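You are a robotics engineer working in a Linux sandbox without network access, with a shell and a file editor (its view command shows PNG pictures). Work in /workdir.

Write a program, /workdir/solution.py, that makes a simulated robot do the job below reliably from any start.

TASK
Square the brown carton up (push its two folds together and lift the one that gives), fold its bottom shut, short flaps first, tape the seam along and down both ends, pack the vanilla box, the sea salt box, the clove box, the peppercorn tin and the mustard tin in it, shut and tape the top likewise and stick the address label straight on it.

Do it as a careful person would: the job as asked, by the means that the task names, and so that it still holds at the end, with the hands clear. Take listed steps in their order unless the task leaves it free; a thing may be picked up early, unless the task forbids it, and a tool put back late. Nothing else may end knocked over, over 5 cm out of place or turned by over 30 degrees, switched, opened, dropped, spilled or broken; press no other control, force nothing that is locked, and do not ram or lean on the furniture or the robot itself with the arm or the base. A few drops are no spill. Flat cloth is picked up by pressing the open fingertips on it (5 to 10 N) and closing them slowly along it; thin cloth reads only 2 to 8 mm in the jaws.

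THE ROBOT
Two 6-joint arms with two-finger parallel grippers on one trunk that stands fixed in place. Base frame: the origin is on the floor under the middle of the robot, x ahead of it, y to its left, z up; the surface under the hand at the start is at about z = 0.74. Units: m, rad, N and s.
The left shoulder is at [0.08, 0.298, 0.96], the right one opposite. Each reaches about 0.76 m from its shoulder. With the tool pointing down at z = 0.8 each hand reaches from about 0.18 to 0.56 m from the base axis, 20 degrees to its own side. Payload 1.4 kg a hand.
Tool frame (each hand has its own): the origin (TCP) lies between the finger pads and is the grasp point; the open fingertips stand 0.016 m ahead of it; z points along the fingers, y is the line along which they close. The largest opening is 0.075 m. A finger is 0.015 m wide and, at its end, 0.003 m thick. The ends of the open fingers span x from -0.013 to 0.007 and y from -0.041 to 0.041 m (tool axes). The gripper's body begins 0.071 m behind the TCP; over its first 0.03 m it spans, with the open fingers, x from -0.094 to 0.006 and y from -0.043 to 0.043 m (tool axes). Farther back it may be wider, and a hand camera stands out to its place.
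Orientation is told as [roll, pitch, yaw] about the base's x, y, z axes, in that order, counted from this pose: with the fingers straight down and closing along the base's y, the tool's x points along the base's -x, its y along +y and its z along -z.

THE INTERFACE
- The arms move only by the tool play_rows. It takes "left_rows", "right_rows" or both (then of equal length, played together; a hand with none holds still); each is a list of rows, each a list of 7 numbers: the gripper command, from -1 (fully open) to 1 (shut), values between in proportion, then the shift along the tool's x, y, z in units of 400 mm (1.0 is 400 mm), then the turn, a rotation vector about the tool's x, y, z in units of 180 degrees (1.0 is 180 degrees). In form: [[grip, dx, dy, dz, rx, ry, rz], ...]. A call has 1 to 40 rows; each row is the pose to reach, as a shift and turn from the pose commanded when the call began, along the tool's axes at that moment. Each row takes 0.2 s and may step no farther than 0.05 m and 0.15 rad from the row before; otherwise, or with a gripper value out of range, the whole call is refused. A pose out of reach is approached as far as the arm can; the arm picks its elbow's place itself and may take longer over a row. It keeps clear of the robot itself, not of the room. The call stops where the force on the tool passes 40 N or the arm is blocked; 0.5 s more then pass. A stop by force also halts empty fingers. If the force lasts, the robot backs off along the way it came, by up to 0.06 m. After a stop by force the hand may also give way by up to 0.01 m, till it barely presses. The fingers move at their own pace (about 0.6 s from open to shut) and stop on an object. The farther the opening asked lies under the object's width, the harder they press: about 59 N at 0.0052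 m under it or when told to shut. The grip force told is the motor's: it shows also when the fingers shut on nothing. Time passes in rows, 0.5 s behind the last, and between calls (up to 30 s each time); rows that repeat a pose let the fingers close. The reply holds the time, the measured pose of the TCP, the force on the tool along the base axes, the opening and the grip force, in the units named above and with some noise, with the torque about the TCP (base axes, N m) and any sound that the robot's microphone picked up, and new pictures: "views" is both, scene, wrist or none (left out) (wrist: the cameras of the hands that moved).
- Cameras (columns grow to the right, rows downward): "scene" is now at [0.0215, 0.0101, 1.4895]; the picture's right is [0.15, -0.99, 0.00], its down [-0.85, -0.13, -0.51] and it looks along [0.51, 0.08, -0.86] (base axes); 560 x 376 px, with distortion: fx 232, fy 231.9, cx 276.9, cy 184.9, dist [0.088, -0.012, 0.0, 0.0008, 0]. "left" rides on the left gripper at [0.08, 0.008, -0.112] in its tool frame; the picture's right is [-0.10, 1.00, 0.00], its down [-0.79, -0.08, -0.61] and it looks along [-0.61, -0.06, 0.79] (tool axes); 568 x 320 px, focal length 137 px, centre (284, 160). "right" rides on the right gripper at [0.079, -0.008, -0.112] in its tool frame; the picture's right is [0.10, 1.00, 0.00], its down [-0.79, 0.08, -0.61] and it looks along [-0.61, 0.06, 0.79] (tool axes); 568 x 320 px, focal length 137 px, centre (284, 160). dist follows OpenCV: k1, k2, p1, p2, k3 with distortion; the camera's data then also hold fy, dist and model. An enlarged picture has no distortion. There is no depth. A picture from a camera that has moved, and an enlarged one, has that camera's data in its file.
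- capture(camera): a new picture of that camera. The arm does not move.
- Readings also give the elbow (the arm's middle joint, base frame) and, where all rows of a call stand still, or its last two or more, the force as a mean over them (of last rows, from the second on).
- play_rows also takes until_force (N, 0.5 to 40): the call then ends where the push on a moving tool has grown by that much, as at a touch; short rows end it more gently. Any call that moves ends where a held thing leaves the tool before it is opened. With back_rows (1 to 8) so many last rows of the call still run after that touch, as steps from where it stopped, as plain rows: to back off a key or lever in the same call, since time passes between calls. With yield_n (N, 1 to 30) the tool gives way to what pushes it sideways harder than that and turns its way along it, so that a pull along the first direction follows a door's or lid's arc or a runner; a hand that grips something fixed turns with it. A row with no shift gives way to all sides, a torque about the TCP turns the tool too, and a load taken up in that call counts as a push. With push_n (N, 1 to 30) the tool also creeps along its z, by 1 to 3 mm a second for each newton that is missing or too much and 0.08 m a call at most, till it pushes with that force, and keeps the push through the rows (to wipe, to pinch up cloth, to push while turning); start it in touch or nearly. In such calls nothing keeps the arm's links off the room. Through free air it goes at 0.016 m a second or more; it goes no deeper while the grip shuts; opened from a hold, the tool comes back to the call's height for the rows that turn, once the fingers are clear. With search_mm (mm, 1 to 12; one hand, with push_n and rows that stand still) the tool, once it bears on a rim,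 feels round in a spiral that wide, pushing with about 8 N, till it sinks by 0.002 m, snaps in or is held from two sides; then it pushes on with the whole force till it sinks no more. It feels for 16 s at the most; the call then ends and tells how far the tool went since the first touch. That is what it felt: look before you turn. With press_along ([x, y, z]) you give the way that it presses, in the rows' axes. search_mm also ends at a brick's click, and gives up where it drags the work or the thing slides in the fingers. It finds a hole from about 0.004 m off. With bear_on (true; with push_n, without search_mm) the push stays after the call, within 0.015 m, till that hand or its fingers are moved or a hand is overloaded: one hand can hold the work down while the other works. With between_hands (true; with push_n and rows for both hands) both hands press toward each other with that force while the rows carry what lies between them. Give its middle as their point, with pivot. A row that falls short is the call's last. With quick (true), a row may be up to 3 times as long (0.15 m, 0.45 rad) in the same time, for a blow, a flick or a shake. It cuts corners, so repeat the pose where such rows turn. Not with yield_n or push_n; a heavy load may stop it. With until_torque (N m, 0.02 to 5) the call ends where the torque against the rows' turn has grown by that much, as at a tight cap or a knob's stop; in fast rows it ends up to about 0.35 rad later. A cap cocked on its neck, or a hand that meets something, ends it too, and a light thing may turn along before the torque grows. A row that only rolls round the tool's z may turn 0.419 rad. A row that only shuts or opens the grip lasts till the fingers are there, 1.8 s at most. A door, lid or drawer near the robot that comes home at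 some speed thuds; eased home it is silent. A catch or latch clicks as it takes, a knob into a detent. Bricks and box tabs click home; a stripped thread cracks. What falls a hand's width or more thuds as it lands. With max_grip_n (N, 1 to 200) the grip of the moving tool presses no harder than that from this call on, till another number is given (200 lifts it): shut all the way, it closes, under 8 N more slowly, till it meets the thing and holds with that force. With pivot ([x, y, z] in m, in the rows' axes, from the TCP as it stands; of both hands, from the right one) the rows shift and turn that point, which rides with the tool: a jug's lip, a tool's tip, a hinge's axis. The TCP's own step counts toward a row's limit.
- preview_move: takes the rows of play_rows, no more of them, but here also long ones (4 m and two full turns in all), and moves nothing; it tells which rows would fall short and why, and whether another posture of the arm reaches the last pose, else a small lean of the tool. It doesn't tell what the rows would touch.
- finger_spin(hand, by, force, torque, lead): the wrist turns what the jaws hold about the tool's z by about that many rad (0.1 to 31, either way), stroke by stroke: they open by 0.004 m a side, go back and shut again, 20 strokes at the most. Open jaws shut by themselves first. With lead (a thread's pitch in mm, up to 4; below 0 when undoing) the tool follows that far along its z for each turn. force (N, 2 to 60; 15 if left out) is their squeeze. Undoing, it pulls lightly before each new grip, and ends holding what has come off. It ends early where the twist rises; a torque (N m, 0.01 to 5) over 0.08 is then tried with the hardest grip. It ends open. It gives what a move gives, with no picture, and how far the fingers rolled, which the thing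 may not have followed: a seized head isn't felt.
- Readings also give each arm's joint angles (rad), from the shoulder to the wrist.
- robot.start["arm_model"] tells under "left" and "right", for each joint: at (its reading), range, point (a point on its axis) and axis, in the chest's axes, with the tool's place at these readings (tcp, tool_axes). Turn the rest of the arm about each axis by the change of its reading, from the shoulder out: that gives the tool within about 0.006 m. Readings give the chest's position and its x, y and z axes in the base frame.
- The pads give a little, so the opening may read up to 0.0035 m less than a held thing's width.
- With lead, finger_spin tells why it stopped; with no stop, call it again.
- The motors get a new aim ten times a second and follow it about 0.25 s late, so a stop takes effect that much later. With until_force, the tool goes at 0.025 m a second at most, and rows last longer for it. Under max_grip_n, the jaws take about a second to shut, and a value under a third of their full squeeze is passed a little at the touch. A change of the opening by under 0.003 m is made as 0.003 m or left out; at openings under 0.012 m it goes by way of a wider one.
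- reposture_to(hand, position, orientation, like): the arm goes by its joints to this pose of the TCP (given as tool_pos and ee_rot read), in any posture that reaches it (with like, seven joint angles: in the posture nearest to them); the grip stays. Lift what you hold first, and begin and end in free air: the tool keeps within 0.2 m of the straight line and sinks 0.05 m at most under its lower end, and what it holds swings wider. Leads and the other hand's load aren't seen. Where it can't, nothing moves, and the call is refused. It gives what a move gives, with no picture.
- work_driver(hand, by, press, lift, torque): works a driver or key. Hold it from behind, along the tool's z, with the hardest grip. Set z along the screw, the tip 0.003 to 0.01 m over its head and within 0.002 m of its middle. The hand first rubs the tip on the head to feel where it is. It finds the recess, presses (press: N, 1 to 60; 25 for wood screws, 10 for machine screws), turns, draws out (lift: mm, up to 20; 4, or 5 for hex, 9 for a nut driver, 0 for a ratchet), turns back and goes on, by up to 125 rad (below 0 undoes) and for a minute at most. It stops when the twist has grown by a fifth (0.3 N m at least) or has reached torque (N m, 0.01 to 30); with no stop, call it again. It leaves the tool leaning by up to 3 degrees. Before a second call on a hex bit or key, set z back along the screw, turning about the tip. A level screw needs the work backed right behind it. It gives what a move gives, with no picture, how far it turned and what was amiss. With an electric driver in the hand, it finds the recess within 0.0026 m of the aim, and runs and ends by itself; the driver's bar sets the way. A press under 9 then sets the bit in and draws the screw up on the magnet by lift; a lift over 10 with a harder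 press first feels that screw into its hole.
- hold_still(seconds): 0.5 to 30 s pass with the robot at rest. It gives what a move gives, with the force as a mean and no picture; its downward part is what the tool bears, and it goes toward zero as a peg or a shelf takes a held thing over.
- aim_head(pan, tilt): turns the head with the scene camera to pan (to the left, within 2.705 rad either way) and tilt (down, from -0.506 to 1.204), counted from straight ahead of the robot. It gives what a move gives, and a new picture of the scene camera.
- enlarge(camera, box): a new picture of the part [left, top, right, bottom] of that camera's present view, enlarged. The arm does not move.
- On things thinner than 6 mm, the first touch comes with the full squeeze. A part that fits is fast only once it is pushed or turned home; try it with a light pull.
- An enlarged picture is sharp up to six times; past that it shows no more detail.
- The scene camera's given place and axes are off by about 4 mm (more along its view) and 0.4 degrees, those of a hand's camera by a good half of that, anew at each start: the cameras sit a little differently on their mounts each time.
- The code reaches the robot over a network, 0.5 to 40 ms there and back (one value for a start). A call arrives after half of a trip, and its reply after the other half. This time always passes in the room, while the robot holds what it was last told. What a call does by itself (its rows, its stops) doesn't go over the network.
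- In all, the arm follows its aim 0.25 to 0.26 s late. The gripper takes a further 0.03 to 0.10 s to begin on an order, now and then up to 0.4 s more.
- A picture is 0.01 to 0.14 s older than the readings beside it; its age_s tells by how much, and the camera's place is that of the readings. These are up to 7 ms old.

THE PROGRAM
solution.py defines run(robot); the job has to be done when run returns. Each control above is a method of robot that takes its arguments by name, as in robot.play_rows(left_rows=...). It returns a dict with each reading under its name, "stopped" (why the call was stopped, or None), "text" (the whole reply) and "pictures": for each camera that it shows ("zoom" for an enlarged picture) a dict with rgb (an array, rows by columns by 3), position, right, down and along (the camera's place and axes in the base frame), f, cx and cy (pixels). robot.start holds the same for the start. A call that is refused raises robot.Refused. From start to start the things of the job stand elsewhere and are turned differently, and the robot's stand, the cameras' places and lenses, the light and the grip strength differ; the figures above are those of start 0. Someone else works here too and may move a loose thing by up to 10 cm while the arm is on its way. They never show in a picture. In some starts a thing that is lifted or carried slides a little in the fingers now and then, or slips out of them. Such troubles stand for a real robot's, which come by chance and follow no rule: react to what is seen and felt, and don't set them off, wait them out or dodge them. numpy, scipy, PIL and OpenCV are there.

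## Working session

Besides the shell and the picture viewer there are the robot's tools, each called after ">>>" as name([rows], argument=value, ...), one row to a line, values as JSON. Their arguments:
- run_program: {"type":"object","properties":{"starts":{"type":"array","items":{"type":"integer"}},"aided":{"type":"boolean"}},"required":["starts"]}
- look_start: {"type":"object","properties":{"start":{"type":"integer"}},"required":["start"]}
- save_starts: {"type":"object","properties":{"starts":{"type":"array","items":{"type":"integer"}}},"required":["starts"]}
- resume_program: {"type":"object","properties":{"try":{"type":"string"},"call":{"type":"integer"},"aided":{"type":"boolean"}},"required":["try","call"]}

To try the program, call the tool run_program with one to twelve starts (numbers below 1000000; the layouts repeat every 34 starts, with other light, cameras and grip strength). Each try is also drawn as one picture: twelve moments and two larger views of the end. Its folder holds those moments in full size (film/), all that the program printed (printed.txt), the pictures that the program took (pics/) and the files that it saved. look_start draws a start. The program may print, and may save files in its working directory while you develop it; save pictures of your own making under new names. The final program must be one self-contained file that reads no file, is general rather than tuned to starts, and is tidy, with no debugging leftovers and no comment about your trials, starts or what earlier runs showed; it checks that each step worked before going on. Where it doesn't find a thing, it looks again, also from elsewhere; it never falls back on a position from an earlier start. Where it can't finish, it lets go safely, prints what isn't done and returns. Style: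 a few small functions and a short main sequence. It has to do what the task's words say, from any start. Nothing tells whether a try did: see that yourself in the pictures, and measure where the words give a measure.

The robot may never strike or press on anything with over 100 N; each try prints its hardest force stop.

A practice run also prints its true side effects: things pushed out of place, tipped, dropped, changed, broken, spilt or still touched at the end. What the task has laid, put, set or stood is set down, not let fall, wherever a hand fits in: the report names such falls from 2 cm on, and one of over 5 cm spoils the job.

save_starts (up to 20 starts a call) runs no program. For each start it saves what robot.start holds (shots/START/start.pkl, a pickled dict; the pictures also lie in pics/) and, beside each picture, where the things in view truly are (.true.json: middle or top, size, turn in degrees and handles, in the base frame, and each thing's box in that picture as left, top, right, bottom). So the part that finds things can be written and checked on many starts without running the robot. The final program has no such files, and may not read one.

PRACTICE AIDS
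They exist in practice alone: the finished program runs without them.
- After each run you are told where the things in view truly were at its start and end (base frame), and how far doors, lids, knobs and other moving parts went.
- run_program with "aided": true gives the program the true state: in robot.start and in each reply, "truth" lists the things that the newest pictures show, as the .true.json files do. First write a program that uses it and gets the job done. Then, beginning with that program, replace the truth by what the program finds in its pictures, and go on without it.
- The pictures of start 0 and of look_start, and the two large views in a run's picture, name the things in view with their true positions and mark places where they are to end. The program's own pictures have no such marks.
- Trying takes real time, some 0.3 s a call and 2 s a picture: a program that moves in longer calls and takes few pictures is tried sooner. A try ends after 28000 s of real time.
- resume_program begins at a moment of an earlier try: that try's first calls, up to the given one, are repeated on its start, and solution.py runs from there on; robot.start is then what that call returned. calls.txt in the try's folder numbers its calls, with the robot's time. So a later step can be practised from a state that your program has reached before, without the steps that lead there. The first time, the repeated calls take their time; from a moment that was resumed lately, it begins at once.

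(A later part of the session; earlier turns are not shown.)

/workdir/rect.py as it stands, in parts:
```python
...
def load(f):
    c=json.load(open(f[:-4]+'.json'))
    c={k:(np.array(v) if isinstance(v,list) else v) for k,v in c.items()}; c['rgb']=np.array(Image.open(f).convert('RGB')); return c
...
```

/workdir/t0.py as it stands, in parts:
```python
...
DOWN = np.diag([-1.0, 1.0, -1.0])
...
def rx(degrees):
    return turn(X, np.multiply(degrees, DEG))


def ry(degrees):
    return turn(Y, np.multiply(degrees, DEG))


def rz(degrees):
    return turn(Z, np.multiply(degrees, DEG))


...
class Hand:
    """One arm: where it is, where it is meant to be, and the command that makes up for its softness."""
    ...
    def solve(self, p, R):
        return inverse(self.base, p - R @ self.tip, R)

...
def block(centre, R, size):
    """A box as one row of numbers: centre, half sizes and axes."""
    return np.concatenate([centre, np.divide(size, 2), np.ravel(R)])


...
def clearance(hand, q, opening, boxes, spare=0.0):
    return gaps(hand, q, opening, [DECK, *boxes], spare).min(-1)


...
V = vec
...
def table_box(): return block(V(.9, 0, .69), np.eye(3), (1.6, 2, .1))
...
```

View /workdir/pics/m.png

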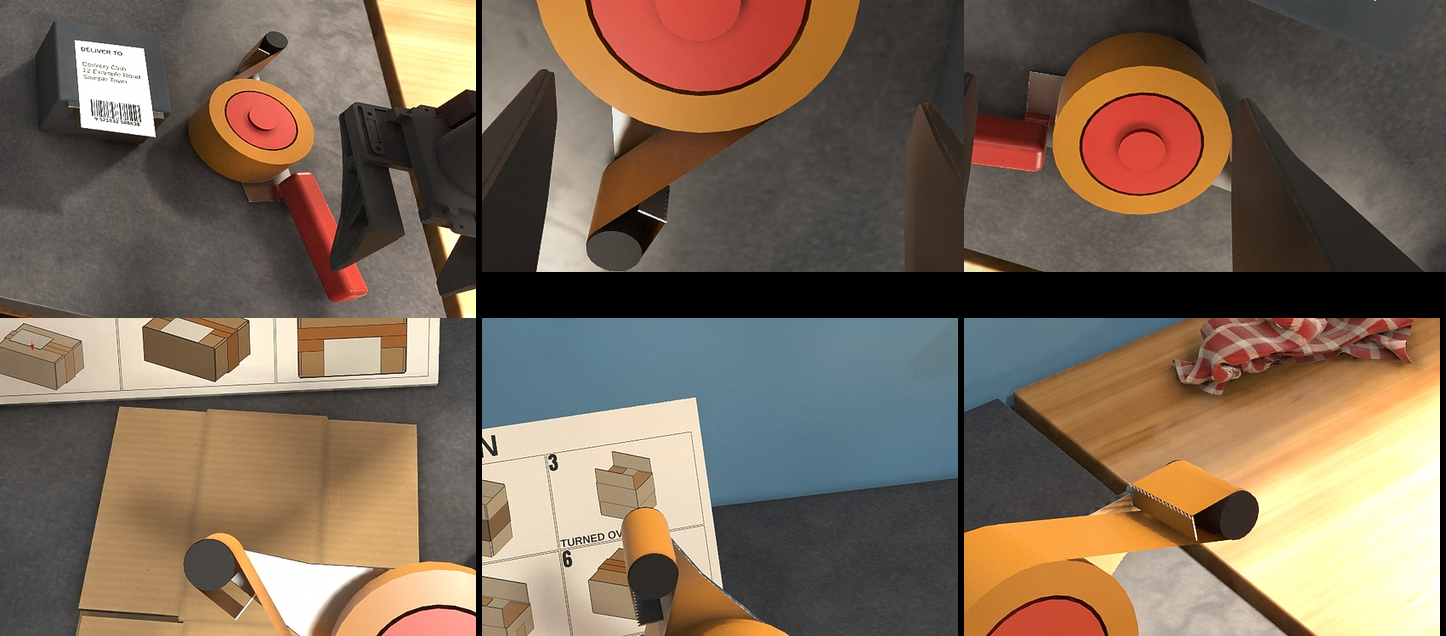

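```bash
cd /workdir; cat > t.py <<'EOF'
from t0 import *
s=pickle.load(open('shots/30/start.pkl','rb')); L=Hand('left',s); R=Hand('right',s)
def gun(d): return rx(-d)@np.column_stack([-Z,-Y,-X])
def grasp(rev,beta): return ry(-beta)@DOWN@rz(180*rev)
h=R
for d0 in (-75,-45):
  for yaw in (0,10,20,30):
   for H in (.92,.845):
    best=[]
    for beta in (0,10,20,30,40):
     for cx in (.38,.41,.44,.47,.5):
      for cy in (-.1,-.05,0,.05,.1):
        path=[(-.14,-.06,d0),(-.12,0,max(d0,-60)),(-.105,.012,-20),(0,.012,0),(.105,.012,55),(.12,-.07,56),(.12,-.07,30)]
        P=[];Q=[]
        for sy,z,d in path:
            G=rz(yaw)@gun(d); P.append(V(cx,cy,H+z)+rz(yaw)@Y*sy+G@V(-.2,.033,0)); Q.append(G@grasp(1,beta))
        q,m=h.solve(np.array(P),np.array(Q)); c=clearance(h,q,.022,[table_box()]).min()
        if c>.015: best.append((round(m.min(),2),beta,cx,cy))
    best.sort(reverse=True); print('d0',d0,'yaw',yaw,H,[tuple(map(float,b)) for b in best[:4]])
for x,y,a in ((.49,-.43,15),(.45,-.38,-6),(.56,-.48,1),(.37,-.41,11),(.46,-.38,-11),(.39,-.55,5)):
    print((x,y,a),[max(round(float(h.solve(V(x,y,.769)+rz(a+da)@V(0,0,0)+rz(a)@V(-.06,-.017,0),rz(a+da)@grasp(1,be))[1]),2) for be in range(-40,41,10)) for da in (0,15,30,45,60)])
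EOF
python t.py
```

```text
d0 -75 yaw 0 0.92 [(0.01, 10.0, 0.47, -0.1), (-0.06, 10.0, 0.44, -0.1), (-0.11, 0.0, 0.5, -0.1), (-0.17, 10.0, 0.5, -0.1)]
d0 -75 yaw 0 0.845 [(-0.11, 10.0, 0.5, -0.1), (-0.2, 10.0, 0.47, -0.1), (-0.28, 10.0, 0.44, -0.1), (-0.29, 0.0, 0.5, -0.1)]
d0 -75 yaw 10 0.92 [(0.32, 10.0, 0.5, -0.1), (0.24, 10.0, 0.47, -0.1), (0.18, 20.0, 0.44, -0.1), (0.18, 20.0, 0.41, -0.1)]
d0 -75 yaw 10 0.845 [(0.33, 20.0, 0.5, -0.1), (0.29, 20.0, 0.47, -0.1), (0.25, 20.0, 0.44, -0.1), (0.22, 20.0, 0.41, -0.1)]
d0 -75 yaw 20 0.92 [(0.51, 10.0, 0.5, -0.1), (0.48, 10.0, 0.47, -0.1), (0.47, 10.0, 0.5, -0.05), (0.4, 10.0, 0.44, -0.1)]
d0 -75 yaw 20 0.845 [(0.44, 10.0, 0.5, -0.1), (0.4, 20.0, 0.5, -0.05), (0.36, 20.0, 0.47, -0.05), (0.34, 20.0, 0.5, -0.1)]
d0 -75 yaw 30 0.92 [(0.59, 10.0, 0.5, 0.0), (0.56, 10.0, 0.47, 0.0), (0.53, 0.0, 0.5, -0.1), (0.52, 0.0, 0.5, -0.05)]
d0 -75 yaw 30 0.845 [(0.57, 10.0, 0.5, 0.0), (0.51, 10.0, 0.5, 0.05), (0.5, 10.0, 0.5, -0.05), (0.48, 10.0, 0.47, -0.05)]
d0 -45 yaw 0 0.92 [(0.34, 0.0, 0.5, -0.1), (0.31, 0.0, 0.47, -0.1), (0.28, 0.0, 0.44, -0.1), (0.24, 10.0, 0.44, -0.1)]
d0 -45 yaw 0 0.845 [(0.26, 10.0, 0.47, -0.1), (0.22, 10.0, 0.44, -0.1), (0.18, 10.0, 0.41, -0.1), (0.15, 10.0, 0.5, -0.1)]
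d0 -45 yaw 10 0.92 [(0.44, 10.0, 0.5, -0.1), (0.44, 0.0, 0.5, -0.1), (0.41, 0.0, 0.5, -0.05), (0.39, 10.0, 0.47, -0.1)]
d0 -45 yaw 10 0.845 [(0.44, 10.0, 0.5, -0.1), (0.39, 10.0, 0.47, -0.1), (0.36, 10.0, 0.47, -0.05), (0.34, 10.0, 0.5, -0.05)]
d0 -45 yaw 20 0.92 [(0.57, 0.0, 0.5, -0.1), (0.56, 10.0, 0.5, -0.1), (0.53, 0.0, 0.5, -0.05), (0.52, 10.0, 0.5, -0.05)]
d0 -45 yaw 20 0.845 [(0.56, 10.0, 0.5, -0.1), (0.52, 10.0, 0.5, -0.05), (0.5, 10.0, 0.47, -0.1), (0.47, 10.0, 0.5, 0.0)]
d0 -45 yaw 30 0.92 [(0.66, 0.0, 0.5, 0.0), (0.64, 0.0, 0.5, 0.05), (0.63, 0.0, 0.5, -0.05), (0.62, 10.0, 0.5, 0.0)]
d0 -45 yaw 30 0.845 [(0.62, 10.0, 0.5, 0.0), (0.62, 10.0, 0.5, -0.05), (0.59, 10.0, 0.5, 0.05), (0.59, 10.0, 0.47, -0.05)]
(0.49, -0.43, 15) [-0.25, 0.09, 0.45, 0.73, 0.74]
(0.45, -0.38, -6) [-0.86, -0.51, -0.15, 0.22, 0.57]
(0.56, -0.48, 1) [-0.56, -0.25, 0.07, 0.42, 0.56]
(0.37, -0.41, 11) [-0.04, 0.34, 0.68, 0.89, 0.91]
(0.46, -0.38, -11) [-1.01, -0.66, -0.31, 0.06, 0.42]
(0.39, -0.55, 5) [0.05, 0.41, 0.74, 0.76, 0.88]
```

```bash
cd /workdir; cat > t.py <<'EOF'
from t0 import *
s=pickle.load(open('shots/30/start.pkl','rb')); L=Hand('left',s); R=Hand('right',s)
for h in (L,R): h.tip=V(0,0,.016)
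def best(h,poses,off):
    psi,gam=np.meshgrid(np.arange(0,360,15),np.arange(-60,61,5)); psi,gam=psi.ravel(),gam.ravel()
    G=ry(psi)@rx(-90*h.sign)@DOWN@ry(gam); m=np.full(len(G),9.); c=m.copy()
    for C,F,size in poses:
        q,mm=h.solve(C+F@(off+Y*h.sign*.1085),F@G); m=np.minimum(m,mm); c=np.minimum(c,clearance(h,q,.025,[block(C,F,size),table_box()],.06))
    i=np.argmax(np.minimum(m,.6)+np.minimum(c,.012)*40); return '%s psi %d gam %d m %.2f c %.3f'%(h.side[0],psi[i],gam[i],m[i],c[i])
for (x0,y0,a0),(x1,y1,a1) in [((.42,0,0),(.46,-.03,20)),((.42,0,0),(.47,0,30)),((.42,0,10),(.45,0,25)),((.47,-.03,20),(.42,0,0)),((.47,0,30),(.42,0,0)),((.42,.1,0),(.45,.08,30))]:
  for z0,z1 in ((.8185,.866),(.866,.8185),(.8185,.795)):
    size=(.252,.217,.157) if z0<.85 else (.157,.217,.252)
    if z1<.8: size=(.252,.217,.157)
    P=[(V(x0,y0,z0),rz(a0),size)]+[(V(x0+t*(x1-x0),y0+t*(y1-y0),.9),rz(a0+t*(a1-a0))@ry(90*t),size) for t in (0,.33,.66,1)]+[(V(x1,y1,z1),rz(a1)@ry(90),size)]
    print((x0,y0,a0),(x1,y1,a1),z1,'|',best(L,P,V(-.02,0,0)),'|',best(R,P,V(-.02,0,0)))
EOF
python t.py
```

```text
(0.42, 0, 0) (0.46, -0.03, 20) 0.866 | l psi 225 gam 30 m 0.35 c 0.018 | r psi 0 gam -30 m -0.48 c 0.035
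(0.42, 0, 0) (0.46, -0.03, 20) 0.8185 | l psi 225 gam 35 m 0.36 c 0.012 | r psi 0 gam -35 m -0.43 c 0.045
(0.42, 0, 0) (0.46, -0.03, 20) 0.795 | l psi 225 gam 30 m 0.35 c 0.018 | r psi 0 gam -30 m -0.48 c 0.035
(0.42, 0, 0) (0.47, 0, 30) 0.866 | l psi 225 gam 20 m 0.41 c 0.029 | r psi 0 gam -45 m -1.34 c 0.014
(0.42, 0, 0) (0.47, 0, 30) 0.8185 | l psi 225 gam 20 m 0.41 c 0.029 | r psi 345 gam -40 m -0.80 c 0.031
(0.42, 0, 0) (0.47, 0, 30) 0.795 | l psi 225 gam 20 m 0.41 c 0.029 | r psi 0 gam -45 m -1.34 c 0.014
(0.42, 0, 10) (0.45, 0, 25) 0.866 | l psi 240 gam 15 m 0.26 c 0.026 | r psi 0 gam -40 m -0.39 c 0.034
(0.42, 0, 10) (0.45, 0, 25) 0.8185 | l psi 240 gam 15 m 0.26 c 0.034 | r psi 0 gam -45 m -0.35 c 0.036
(0.42, 0, 10) (0.45, 0, 25) 0.795 | l psi 240 gam 15 m 0.26 c 0.026 | r psi 0 gam -40 m -0.39 c 0.034
(0.47, -0.03, 20) (0.42, 0, 0) 0.866 | l psi 30 gam -40 m -0.10 c 0.013 | r psi 15 gam -45 m 0.37 c 0.033
(0.47, -0.03, 20) (0.42, 0, 0) 0.8185 | l psi 210 gam 30 m 0.09 c 0.018 | r psi 15 gam -45 m 0.37 c 0.038
(0.47, -0.03, 20) (0.42, 0, 0) 0.795 | l psi 30 gam -40 m -0.10 c 0.013 | r psi 15 gam -45 m 0.37 c 0.033
(0.47, 0, 30) (0.42, 0, 0) 0.866 | l psi 45 gam -20 m -0.32 c 0.012 | r psi 15 gam -50 m 0.35 c 0.028
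(0.47, 0, 30) (0.42, 0, 0) 0.8185 | l psi 210 gam 30 m 0.09 c 0.013 | r psi 15 gam -50 m 0.35 c 0.034
(0.47, 0, 30) (0.42, 0, 0) 0.795 | l psi 45 gam -50 m -0.33 c 0.012 | r psi 15 gam -50 m 0.35 c 0.028
(0.42, 0.1, 0) (0.45, 0.08, 30) 0.866 | l psi 225 gam 35 m 0.30 c 0.012 | r psi 345 gam -30 m -0.64 c 0.010
(0.42, 0.1, 0) (0.45, 0.08, 30) 0.8185 | l psi 225 gam 35 m 0.30 c 0.012 | r psi 345 gam -35 m -0.56 c 0.042
(0.42, 0.1, 0) (0.45, 0.08, 30) 0.795 | l psi 225 gam 35 m 0.30 c 0.012 | r psi 345 gam -30 m -0.64 c 0.010
```

```bash
cd /workdir; ls . src; cat src/a_motion.py
```

```text
.:
__pycache__
dry
dry.py
e1.py
e2.py
e3.py
e4.py
kin.py
lib0.py
lib1.py
maps.py
mk.sh
mont.py
pics
rect.py
runs
s1.py
shots
solution.py
src
start0
t.py
t0.py
tab.py

src:
a_motion.py
b_space.py
dev.py
e5.py
e6.py
x_sq.py
x_turn.py
import cv2
import numpy as np
from scipy.spatial.transform import Rotation

X, Y, Z = np.eye(3)
DEG = np.pi / 180
DOWN = np.diag([-1.0, 1.0, -1.0])
OPEN, SHUT = 0.075, 0.0


class Failed(Exception):
    """A step that could not be done."""


# ---------------------------------------------------------------- geometry

def vec(*values):
    return np.array(values, float)


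def unit(v):
    return v / np.linalg.norm(v, axis=-1, keepdims=True)


def turn(axis, angle):
    """Rotation matrices about a unit axis, by angles in radians."""
    k = np.cross(np.eye(3), axis)
    angle = np.asarray(angle, float)[..., None, None]
    return np.eye(3) + np.sin(angle) * k + (1 - np.cos(angle)) * (k @ k)


def rx(degrees):
    return turn(X, np.multiply(degrees, DEG))


def ry(degrees):
    return turn(Y, np.multiply(degrees, DEG))


def rz(degrees):
    return turn(Z, np.multiply(degrees, DEG))


def rotvec(R):
    return Rotation.from_matrix(R).as_rotvec()


def apply(R, v):
    return (R @ np.asarray(v, float)[..., None])[..., 0]


def wrap(degrees, period=360):
    return (degrees + period / 2) % period - period / 2


# ---------------------------------------------------------------- arms

LINKS = np.array([[0.02, 0, 0], [0, 0, 0.264], [-0.06, 0, 0.245], [0, 0, 0.074], [0, 0, 0], [0.044, 0, 0.1663]])
AXES = (Z, Y, Y, Y, X, Z)
LOW = vec(-2.0, -1.53, 0.4, -1.535, -1.535, -2.059)
HIGH = vec(2.0, 2.05, 3.05, 1.535, 1.535, 2.059)
STIFFNESS = vec(80, 80, 80, 10, 10, 10)
STICTION = vec(0.008, 0.012, 0.006, 0.006, 0.005, 0.005)


def forward(base, q):
    """Tool place and axes, and the joints' places and axes, for joint angles q (..., 6)."""
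    p, R, places, axes = np.broadcast_to(base, q.shape[:-1] + (3,)), np.eye(3), [], []
    for i, (axis, link) in enumerate(zip(AXES, LINKS)):
        R = R @ turn(axis, q[..., i])
        places.append(p)
        axes.append(R @ axis)
        p = p + R @ link
    return p, R, np.stack(places, -2), np.stack(axes, -2)


def inverse(base, p, R):
    """Joint angles for tool poses, and how far (rad) they stay inside their limits."""
    wrist = p - R @ LINKS[5] - base
    q1 = np.arctan2(wrist[..., 1], wrist[..., 0])
    M = turn(Z, -q1) @ R
    pitch = np.arctan2(M[..., 0, 2], M[..., 2, 2])
    r = np.hypot(wrist[..., 0], wrist[..., 1]) - LINKS[0, 0] - LINKS[3, 2] * np.sin(pitch)
    z = wrist[..., 2] - LINKS[3, 2] * np.cos(pitch)
    upper, fore = np.linalg.norm(LINKS[1:3], axis=1)
    cosine = (r * r + z * z - upper ** 2 - fore ** 2) / (2 * upper * fore)
    elbow = np.arccos(np.clip(cosine, -1, 1))
    q2 = np.arctan2(r, z) - np.arctan2(fore * np.sin(elbow), upper + fore * np.cos(elbow))
    q3 = elbow - np.arctan2(LINKS[2, 0], LINKS[2, 2])
    q4 = wrap(pitch - q2 - q3, 2 * np.pi)
    q5 = np.arcsin(np.clip(-M[..., 1, 2], -1, 1))
    q = np.stack([q1, q2, q3, q4, q5, np.arctan2(M[..., 1, 0], M[..., 1, 1])], -1)
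    return q, np.minimum(np.minimum(q - LOW, HIGH - q).min(-1), 3 * (1 - cosine) - 0.04)


class Hand:
    """One arm: where it is, where it is meant to be, and the command that makes up for its softness."""

    def __init__(self, side, reading):
        self.side, self.sign = side, 1 if side == 'left' else -1
        self.base = vec(0.06, 0.3 * self.sign, 0.96)
        self.tip, self.push, self.opening = np.zeros(3), np.zeros(3), OPEN
        self.mass, self.centre, self.load = 0.0, np.zeros(3), np.zeros((0, 4))
        self.bias, self.heading = np.zeros(6), np.zeros(6)
        self.read(reading)
        self.goal = self.command = self.q

    def read(self, reading):
        R = Rotation.from_euler('xyz', reading[self.side + '_ee_rot']).as_matrix() @ DOWN
        self.q = inverse(self.base, np.array(reading[self.side + '_tool_pos']), R)[0]
        self.width = reading[self.side + '_width']

    def pose(self, q=None):
        """Place of the working point (tip), and the tool's axes."""
        p, R = forward(self.base, self.q if q is None else q)[:2]
        return p + R @ self.tip, R

    def solve(self, p, R):
        return inverse(self.base, p - R @ self.tip, R)

    def give(self, q, point, force):
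        """How far a force at a point of the tool bends the joints."""
        p, R, places, axes = forward(self.base, q)
        return apply(np.cross(axes, (p + R @ point)[..., None, :] - places), force) / STIFFNESS

    def aim(self, q, push, heading):
        """The command under which the arm rests at q and pushes with that force."""
        lead = self.give(q, self.centre, 9.81 * self.mass * Z) + self.give(q, self.tip, push)
        return np.clip(q + lead + self.bias + 0.7 * STICTION * heading, LOW + 0.005, HIGH - 0.005)

    def force(self):
        """The force with which the tip pushes, from how far the joints are bent."""
        bend = self.command - self.aim(self.q, np.zeros(3), np.zeros(6))
        model = np.array([self.give(self.q, self.tip, axis) for axis in np.eye(3)]).T
        return np.linalg.lstsq(model / STICTION[:, None], bend / STICTION, rcond=None)[0]


def way(p=None, R=None, **more):
    """A waypoint: tip place p and axes R, or joint angles q; opening, push (N) and rows are optional."""
    return dict(p=p, R=R, **more)


class Body:
    """Moves the two hands through waypoints."""

    def __init__(self, robot):
        self.robot = robot
        self.left, self.right = self.hands = Hand('left', robot.start), Hand('right', robot.start)

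    def note(self, reply):
        for hand in self.hands:
            hand.read(reply)
        return reply

    def steps(self, hand, start, point, count):
        """Joint angles, pushes and openings on the way from one state to a waypoint."""
        q0, push0, opening = start
        t = np.arange(1, count + 1)[:, None] / count
        if 'q' in point:
            q = q0 + t * (point['q'] - q0)
        else:
            (p0, R0), (p1, R1) = hand.pose(q0), self.end(hand, q0, point)
            q, margin = hand.solve(p0 + t * (p1 - p0), Rotation.from_rotvec(t * rotvec(R1 @ R0.T)).as_matrix() @ R0)
            if margin.min() < -0.02:
                raise Failed('the %s hand cannot reach %s' % (hand.side, p1.round(3)))
        pushes = push0 + t * (np.asarray(point.get('push', push0)) - push0)
        return [(a, b, point.get('opening', opening)) for a, b in zip(q, pushes)]

    @staticmethod
    def end(hand, q0, point):
        p, R = hand.pose(point.get('q', q0))
        return (p if point['p'] is None else np.asarray(point['p'], float)), (R if point['R'] is None else point['R'])

    def rows_needed(self, hand, start, point, speed):
        (p0, R0), (p1, R1) = hand.pose(start[0]), self.end(hand, start[0], point)
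        swing = np.abs(point['q'] - start[0]).max() if 'q' in point else 0
        angle = max(swing, np.linalg.norm(rotvec(R1 @ R0.T)))
        change = np.linalg.norm(point.get('push', start[1]) - start[1])
        rows = max(np.linalg.norm(p1 - p0) / (0.2 * speed), angle / min(0.12, 0.05 + speed), change / 3)
        return max(int(np.ceil(rows - 1e-6)), point.get('rows', 1))

    def move(self, routes, speed=0.2, **options):
        """Take each hand through its waypoints, in step with the other. Tells why it stopped, if it did."""
        routes = {h: r if isinstance(r, list) else [r] for h, r in routes.items()}
        states = {h: [(h.goal, h.push, h.opening)] for h in routes}
        for i in range(max(map(len, routes.values()))):
            points = {h: r[i] if i < len(r) else way() for h, r in routes.items()}
            count = max(self.rows_needed(h, states[h][-1], points[h], speed) for h in routes)
            for h in routes:
                states[h] += self.steps(h, states[h][-1], points[h], count)
        frames = [{h: (h.command, h.heading, *states[h][0]) for h in routes}]
        for i in range(1, len(next(iter(states.values())))):
            frame = {}
            for h in routes:
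                q, push, opening = states[h][i]
                heading = np.clip(frames[-1][h][1] + (q - states[h][i - 1][0]) / 0.006, -1, 1)
                frame[h] = (h.aim(q, push, heading), heading, q, push, opening)
            frames += self.fill(frames[-1], frame)
        return self.play(frames[1:], options)

    @staticmethod
    def fill(before, after):
        """The frames that lead to the next one within the step limits of a row."""
        count = 1
        for h in after:
            (p0, R0), (p1, R1) = forward(h.base, before[h][0])[:2], forward(h.base, after[h][0])[:2]
            count = max(count, int(max(np.linalg.norm(p1 - p0) / 0.046, np.linalg.norm(rotvec(R1 @ R0.T)) / 0.135)) + 1)
        return [{h: (before[h][0] + (after[h][0] - before[h][0]) * k / count, *after[h][1:]) for h in after}
                for k in range(1, count + 1)]

    def play(self, frames, options):
        while frames:
            rows = {}
            for h in frames[0]:
                p0, R0 = forward(h.base, h.command)[:2]
                p, R = forward(h.base, np.array([f[h][0] for f in frames[:40]]))[:2]
                grip = [1 - 2 * f[h][4] / OPEN for f in frames[:40]]
                rows[h] = np.column_stack([grip, (p - p0) @ R0 / 0.4, rotvec(R0.T @ R) / np.pi])
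            far = np.any([(np.abs(r[:, 1:4]).max(1) > 0.98) | (np.linalg.norm(r[:, 4:], axis=1) > 0.9) for r in rows.values()], 0)
            count = int(np.argmax(far)) if far.any() else len(far)
            reply = self.note(self.robot.play_rows(**{h.side + '_rows': r[:count].tolist() for h, r in rows.items()}, **options))
            for h in rows:
                h.command, h.heading, h.goal, h.push, h.opening = frames[count - 1][h]
                if reply['stopped']:
                    h.command, h.goal, h.push = h.q, h.q, np.zeros(3)
            if reply['stopped']:
                return reply['stopped']
            frames = frames[count:]

    def settle(self, *hands):
        """In free air: learn how far the joints rest off their aim, and go to the aim once more."""
        routes = {}
        for h in hands:
            h.bias = h.bias + h.command - h.aim(h.q, h.push, h.heading)
            routes[h], h.goal = way(q=h.goal, rows=2), h.q
        return self.move(routes)
```

```bash
cd /workdir; cat src/b_space.py; cat src/dev.py
```

```text
# ---------------------------------------------------------------- shapes and clearance

LENGTH, WIDTH, HEIGHT, FLAP, BOARD = 0.21, 0.15, 0.101, 0.075, 0.0035


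def block(centre, R, size):
    """A box as one row of numbers: centre, half sizes and axes."""
    return np.concatenate([centre, np.divide(size, 2), np.ravel(R)])


DECK = block(vec(0, 0, 0.7), np.eye(3), (0.34, 0.9, 0.39))


def hand_spheres(opening, sign):
    """Spheres (x, y, z, radius) that outline a hand, in its tool frame."""
    spheres = []
    for z in np.arange(0.014, -0.07, -0.012):
        back = np.interp(z, [-0.071, -0.05, -0.02, 0.016], [-0.094, -0.065, -0.035, -0.013])
        thick = np.interp(z, [-0.06, -0.004, 0.016], [0.024, 0.006, 0.003])
        for x in np.linspace(back + 0.002, 0.005, int((0.007 - back) / 0.022) + 2):
            for y in {0.002, max(0.002, thick - 0.002)} if x > 0 or x < back + 0.003 else {thick / 2}:
                spheres += [(x, side * (opening / 2 + y), z, 0.002) for side in (1, -1)]
    spheres += [(x, y, -0.082, 0.012) for x in np.linspace(-0.083, -0.005, 5) for y in np.linspace(-0.032, 0.032, 4)]
    spheres += [(-0.044, 0, z, 0.031) for z in (-0.105, -0.125, -0.145)] + [(-0.044, 0, -0.17, 0.038)]
    spheres += [(x, 0.006 * sign, -0.115, 0.009) for x in np.arange(-0.005, 0.07, 0.015)]
    return np.array(spheres + [(0.08, 0.008 * sign, -0.112, 0.018)])


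def arm_spheres(hand, q, opening):
    """Centres (..., n, 3) and radii of the spheres that outline the hand, wrist and forearm."""
    p, R, joints, _ = forward(hand.base, q)
    own = np.vstack([hand_spheres(opening, hand.sign), hand.load])
    elbow, wrist, knuckle = joints[..., 2:3, :], joints[..., 3:4, :], joints[..., 4:5, :]
    along = np.linspace(0, 1, 7)[:, None]
    links = [elbow + along * (wrist - elbow), (wrist + knuckle) / 2]
    centres = np.concatenate([p[..., None, :] + own[:, :3] @ np.swapaxes(R, -1, -2)] + links, -2)
    return centres, np.concatenate([own[:, 3], np.full(8, 0.042)])


def distance(points, box):
    """Signed distance of points from a box."""
    d = np.abs((points - box[:3]) @ box[6:].reshape(3, 3)) - box[3:6]
    return np.linalg.norm(np.maximum(d, 0), axis=-1) + np.minimum(d.max(-1), 0)


def gaps(hand, q, opening, boxes, spare=0.0):
    """The gap between the arm and each box; what lies within spare of the tip is left out."""
    centres, radii = arm_spheres(hand, q, opening)
    if spare:
        tip = hand.pose(q)[0][..., None, :]
        reach = np.linalg.norm(centres - tip, axis=-1).reshape(-1, len(radii))[0]
        centres, radii = centres[..., reach > spare, :], radii[reach > spare]
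    return np.stack([(distance(centres, box) - radii).min(-1) for box in boxes], -1)


def clearance(hand, q, opening, boxes, spare=0.0):
    return gaps(hand, q, opening, [DECK, *boxes], spare).min(-1)


def attitudes(yaws, leans, rolls):
    """Tool axes for all yaws (where the fingers point), leans (from straight down) and rolls, with their angles."""
    grid = np.stack(np.meshgrid(yaws, leans, rolls, indexing='ij'), -1).reshape(-1, 3)
    return rz(grid[:, 0]) @ ry(-grid[:, 1]) @ DOWN @ rz(grid[:, 2]), grid


def carton_panels(centre, R, shear=90, low=(0, 0, 0, 0), high=(0, 0, 0, 0)):
    """Walls and flaps of the carton. Its axes run along the length, across and up; the walls
    come in the order -y, +x, +y, -x, and the flaps' angles count inward from straight."""
    side = WIDTH * vec(np.cos(shear * DEG), np.sin(shear * DEG), 0)
    corners = np.array([0 * X, LENGTH * X, LENGTH * X + side, side]) - (LENGTH * X + WIDTH * Y) / 2
    panels = []
    for i in range(4):
        a, b = corners[i], corners[(i + 1) % 4]
        run, span = unit(b - a), np.linalg.norm(b - a)
        inward = np.cross(Z, run)
        middle = (a + b) / 2 - inward * BOARD / 2
        panels.append(block(centre + R @ middle, R @ np.column_stack([run, inward, Z]), (span, BOARD, HEIGHT)))
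        for up, angle in ((-1, low[i]), (1, high[i])):
            out = up * Z * np.cos(angle * DEG) + inward * np.sin(angle * DEG)
            at = middle + up * Z * (HEIGHT / 2 - BOARD * (i % 2)) + out * FLAP / 2
            panels.append(block(centre + R @ at, R @ np.column_stack([run, np.cross(out, run), out]), (span - 0.006, BOARD, FLAP)))
    return panels


def route(hand, target, boxes, opening):
    """Joint angles to pass through on a free way to the target."""
    def free(a, b):
        count = int(np.abs(b - a).max() / 0.04) + 2
        return (gaps(hand, np.linspace(a, b, count), opening, boxes) > wanted).all()

    start = hand.goal
    wanted = np.minimum(0.025, gaps(hand, np.array([start, target]), opening, boxes).min(0) - 0.002)
    if free(start, target):
        return [target]
    chance = np.random.default_rng(0)
    trees = [[(start, [start])], [(target, [target])]]
    for attempt in range(600):
        own, other = trees[attempt % 2], trees[1 - attempt % 2]
        q, trail = own[chance.integers(len(own))]
        via = np.clip(q + chance.normal(size=6) * vec(0.3, 0.3, 0.3, 0.4, 0.4, 0.4), LOW + 0.1, HIGH - 0.1)
        if free(via, via) and free(q, via):
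            own.append((via, trail + [via]))
            near, rest = min(other, key=lambda node: np.abs(node[0] - via).sum())
            if free(via, near):
                path = own[-1][1] + rest[::-1]
                path = path[::-1] if attempt % 2 else path
                short = path[:1]
                while len(path) > 1:
                    skip = max(i for i in range(1, len(path)) if i == 1 or free(path[0], path[i]))
                    path = path[skip:]
                    short.append(path[0])
                return short[1:]
    raise Failed('the %s hand finds no free way' % hand.side)


def arm_boxes(hand):
    """A few boxes round an arm, for the other arm to keep away from."""
    p, R, joints, _ = forward(hand.base, hand.goal)
    boxes = [block(p + R @ vec(-0.044, 0, -0.125), R, (0.11, 0.1, 0.17)), block(p + R @ vec(-0.015, 0, -0.015), R, (0.05, hand.opening + 0.03, 0.06)),
             block(p + R @ vec(0.04, 0, -0.112), R, (0.11, 0.04, 0.04))]
    boxes += [block(s[:3] @ R.T + p, R, 2 * s[3] * np.ones(3)) for s in hand.load]
    return boxes + [block(joints[2] + t * (joints[3] - joints[2]), np.eye(3), (0.08, 0.08, 0.08)) for t in np.linspace(0, 1, 4)]


def travel(body, hand, p, R, boxes, opening=None, speed=0.25):
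    """Bring a hand to a pose through free air."""
    target, margin = hand.solve(np.asarray(p, float), R)
    if margin < 0:
        raise Failed('the %s hand cannot reach %s' % (hand.side, np.round(p, 3)))
    opening = hand.opening if opening is None else opening
    other = body.hands[hand is body.left]
    path = route(hand, target, list(boxes) + arm_boxes(other) + [DECK], max(opening, hand.opening))
    return body.move({hand: [way(q=q, opening=opening) for q in path]}, speed)

# ---------------------------------------------------------------- dev only
import pickle, os, sys, json, time
from PIL import Image
np.set_printoptions(precision=4, suppress=True, linewidth=200)
V = vec
class Spy:
    """counts calls, keeps truth"""
    def __init__(s, robot):
        s._r = robot; s.start = robot.start; s.Refused = robot.Refused; s.n = 0; s.truth = {}; s.last = robot.start; s.eat(robot.start); s.log=[]
    def eat(s, r):
        if r.get('truth') is not None: s.truth = {t['name']: t for t in r['truth']}
        if 'clock' in r: s.last = r
    def __getattr__(s, name):
        f = getattr(s._r, name)
        def g(**kw):
            r = f(**kw); s.n += 1; s.eat(r)
            open('replies.txt','a').write('#%d %s %s\n'%(s.n,name,r.get('text','')[:1500].replace('\n',' | ')))
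            if r.get('stopped'): print('STOP', s.n, name, r['stopped'])
            snd = [l for l in r.get('text', '').split('\n') if 'sound' in l.lower() or 'heard' in l.lower()]
            if snd: print('SOUND', s.n, snd)
            return r
        return g
def project(c, P):
    P = np.asarray(P, float) - c['position']; z = P @ c['along']; x = P @ c['right'] / z; y = P @ c['down'] / z
    if c.get('dist') is not None:
        k1, k2, p1, p2, k3 = c['dist']; r = x*x + y*y; g = 1 + r*(k1 + r*(k2 + r*k3))
        x, y = x*g + 2*p1*x*y + p2*(r + 2*x*x), y*g + p1*(r + 2*y*y) + 2*p2*x*y
    return np.stack([c['cx'] + c['f']*x, c['cy'] + c.get('fy', c['f'])*y], -1)
def boxat(c, P, r):
    u = project(c, P); k = c['f']*r/((np.asarray(P) - c['position']) @ c['along']); H, W = c['rgb'].shape[:2]
    return [int(v) for v in (max(0, u[0] - k*W/H), max(0, u[1] - k), min(W, u[0] + k*W/H), min(H, u[1] + k))]
def savepic(name, p):
    Image.fromarray(p['rgb']).save(name + '.png'); pickle.dump({k: v for k, v in p.items() if k != 'rgb'}, open(name + '.cam', 'wb'))
def tr(b):
    out = []
    for n, t in b.robot.truth.items():
        if n == 'brown carton': out.append('C%s y%s t%s' % (str(t['centre']).replace(' ', ''), t['yaw'], t['tilt']))
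        elif n.startswith('brown carton') and 'now' in t and (abs(t['now']) > .5 or 'wall' in n): out.append(''.join(w[0] for w in n.split()[2:]) + ':%g' % t['now'])
    return ' '.join(sorted(out))
def snap(b, name, P=V(.42, 0, .84), r=.2):
    p = b.robot.enlarge(camera='scene', box=boxat(b.scene, P, r))['pictures']['zoom']; savepic(name, p); print(name, tr(b)); return p
def cap(b, name, cam):
    p = b.robot.capture(camera=cam)['pictures'][cam]; savepic(name, p); return p
def show(b, tag='', hs='LR'):
    for n in hs:
        h = b.left if n == 'L' else b.right; p, R = h.pose(); pt, Rt = h.pose(h.goal)
        print(tag, n, p.round(3), 'e', ((p - pt)*1e3).round(0), (rotvec(R @ Rt.T)/DEG).round(0), 'F', h.force().round(0), 'w%.4f' % h.width)
def checkpoint(b, name):
    spy = b.robot; b.robot = None
    pickle.dump((spy.n, pack(b)), open('ck_%s.pkl' % name, 'wb')); b.robot = spy
    print('CHECKPOINT', name, 'call', spy.n, 't=%.0f' % spy.last['clock'])
def pack(o, memo=None):
    memo = {} if memo is None else memo
    if type(o).__name__ in globals() and hasattr(o, '__dict__') and not isinstance(o, type):
        if id(o) in memo: return ('__ref', id(o))
        memo[id(o)] = 1; return ('__obj', type(o).__name__, id(o), {k: pack(v, memo) for k, v in o.__dict__.items()})
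    if isinstance(o, dict): return {k: pack(v, memo) for k, v in o.items()}
    if type(o) in (list, tuple): return type(o)(pack(v, memo) for v in o)
    return o
def unpack(o, memo):
    if isinstance(o, tuple) and o and isinstance(o[0], str) and o[0] == '__ref': return memo[o[1]]
    if isinstance(o, tuple) and o and isinstance(o[0], str) and o[0] == '__obj':
        x = memo[o[2]] = object.__new__(globals()[o[1]]); x.__dict__.update({k: unpack(v, memo) for k, v in o[3].items()}); return x
    if isinstance(o, dict): return {k: unpack(v, memo) for k, v in o.items()}
    if type(o) in (list, tuple): return type(o)(unpack(v, memo) for v in o)
    return o
def restore(robot, run, name):
    import glob
    n, o = pickle.load(open(glob.glob('/workdir/runs/%03d_*/ck_%s.pkl' % (run, name))[0], 'rb')); b = unpack(o, {})
    b.robot = Spy(robot); b.robot.n = n
    for h in b.hands: h.__dict__.setdefault("load", np.zeros((0, 4)))
    return b
def begin(robot, cls=None):
    b = (cls or Body)(Spy(robot)); b.scene = robot.start['pictures']['scene']; return b
def table_box(): return block(V(.9, 0, .69), np.eye(3), (1.6, 2, .1))
def search(h, pts, opening, obst, yaws=range(-180, 180, 15), leans=range(0, 91, 10), rolls=range(-180, 180, 15), spare=.02, top=5, cap=.02):
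    """pts: tip places; obst: list of box lists (one per point) or one list"""
    Rs, g = attitudes(yaws, leans, rolls); pts = np.array(pts, float)
    q, m = h.solve(pts[:, None], Rs[None]); m = m.min(0); ok = m > .05
    Rs, g, q, m = Rs[ok], g[ok], q[:, ok], m[ok]
    if not isinstance(obst[0], list): obst = [obst]*len(pts)
    c = np.min([clearance(h, q[i], opening, obst[i], spare) for i in range(len(pts))], 0)
    s = np.minimum(c, cap)*50 + np.minimum(m, .5); o = np.argsort(-s)[:top]
    for i in o: print('  att', g[i], 'clear %.3f margin %.2f' % (c[i], m[i]), q[0, i].round(1))
    return Rs[o[0]]
def att(y, l, r): return attitudes([y], [l], [r])[0][0]
def overlay(p, name, b=None, boxes=()):
    im = p['rgb'].copy()
    for h in (b.hands if b else ()):
        for u in project(p, arm_spheres(h, h.q, h.width)[0]): cv2.circle(im, tuple(int(v) for v in u), 1, (255, 0, 0), -1)
    for x in boxes:
        S = np.array([[i, j, k] for i in (-1, 1) for j in (-1, 1) for k in (-1, 1)]); u = project(p, x[:3] + (S*x[3:6]) @ x[6:].reshape(3, 3).T).round().astype(int)
        for i in range(8):
            for j in range(i):
                if np.abs(S[i] - S[j]).sum() == 2: cv2.line(im, tuple(map(int, u[i])), tuple(map(int, u[j])), (0, 255, 255), 1)
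    Image.fromarray(im).save(name + '.png')
def follow(h, pts, opening, obst, yaws=range(-180, 180, 15), leans=range(0, 91, 10), rolls=range(-180, 180, 15), spare=.02, cap=.02, smooth=.5, pr=True):
    Rs, g = attitudes(yaws, leans, rolls); pts = np.array(pts, float)
    if not isinstance(obst[0], list): obst = [obst]*len(pts)
    layers = []
    for p, ob in zip(pts, obst):
        q, m = h.solve(p, Rs); ok = np.flatnonzero(m > .08); c = clearance(h, q[ok], opening, ob, spare)
        s = -np.minimum(c, cap)*100 - 2*np.minimum(m[ok], .4) + 10*(c < .005); o = np.argsort(s)[:600]
        layers.append((ok[o], q[ok[o]], s[o], c[o], m[ok[o]]))
    tot = layers[0][2]; back = []
    for a, c in zip(layers, layers[1:]):
        d = tot[:, None] + smooth*10*((a[1][:, None] - c[1][None])**2).sum(-1); back.append(d.argmin(0)); tot = d.min(0) + c[2]
    idx = [int(tot.argmin())]
    for k in back[::-1]: idx.insert(0, int(k[idx[0]]))
    for i, l in zip(idx, layers):
        if pr: print('  att', g[l[0][i]], 'clear %.3f margin %.2f' % (l[3][i], l[4][i]), l[1][i].round(1))
    return [Rs[l[0][i]] for i, l in zip(idx, layers)]
SIDES = ('front', 'left', 'back', 'right')
def true_carton(truth):
    g = lambda n: truth.get('brown carton ' + n)
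    lw = next((f(g(n)['now']) for n, f in (('left wall', float), ('right wall', float), ('back wall', lambda a: 180 - a)) if g(n)), 90.)
    low, high = ([g('%s %s flap' % (s, e))['now'] if g('%s %s flap' % (s, e)) else np.nan for s in SIDES] for e in ('bottom', 'top'))
    P = carton_panels(np.zeros(3), np.eye(3), 180 - lw, np.nan_to_num(low), np.nan_to_num(high)); A, B = [], []
    for i, s in enumerate(SIDES):
        for k, t in enumerate((g(s + ' wall') if i else truth.get('brown carton'), g(s + ' bottom flap'), g(s + ' top flap'))):
            if t: A.append(P[3*i + k][:3]); B.append(t['centre'])
    if len(A) < 3: return None
    A, B = np.array(A), np.array(B); R = Rotation.align_vectors(B - B.mean(0), A - A.mean(0))[0].as_matrix()
    return B.mean(0) - R @ A.mean(0), R, lw, np.array(low), np.array(high)
def tr(b):
    c = true_carton(b.robot.truth)
    if c is None: return 'carton unseen'
    f = lambda a: ','.join('?' if np.isnan(x) else '%.0f' % x for x in a); k = np.abs(c[1][2]).argmax()
    return 'C%s yaw%.1f up%s%s tilt%.0f lw%.1f bot %s top %s' % (c[0].round(3), np.degrees(np.arctan2(-c[1][0, 0], c[1][1, 0])), '+-'[int(c[1][2, k] < 0)], 'xyz'[k], np.degrees(np.arccos(min(1, abs(c[1][2, k])))), c[2], f(c[3]), f(c[4]))
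```

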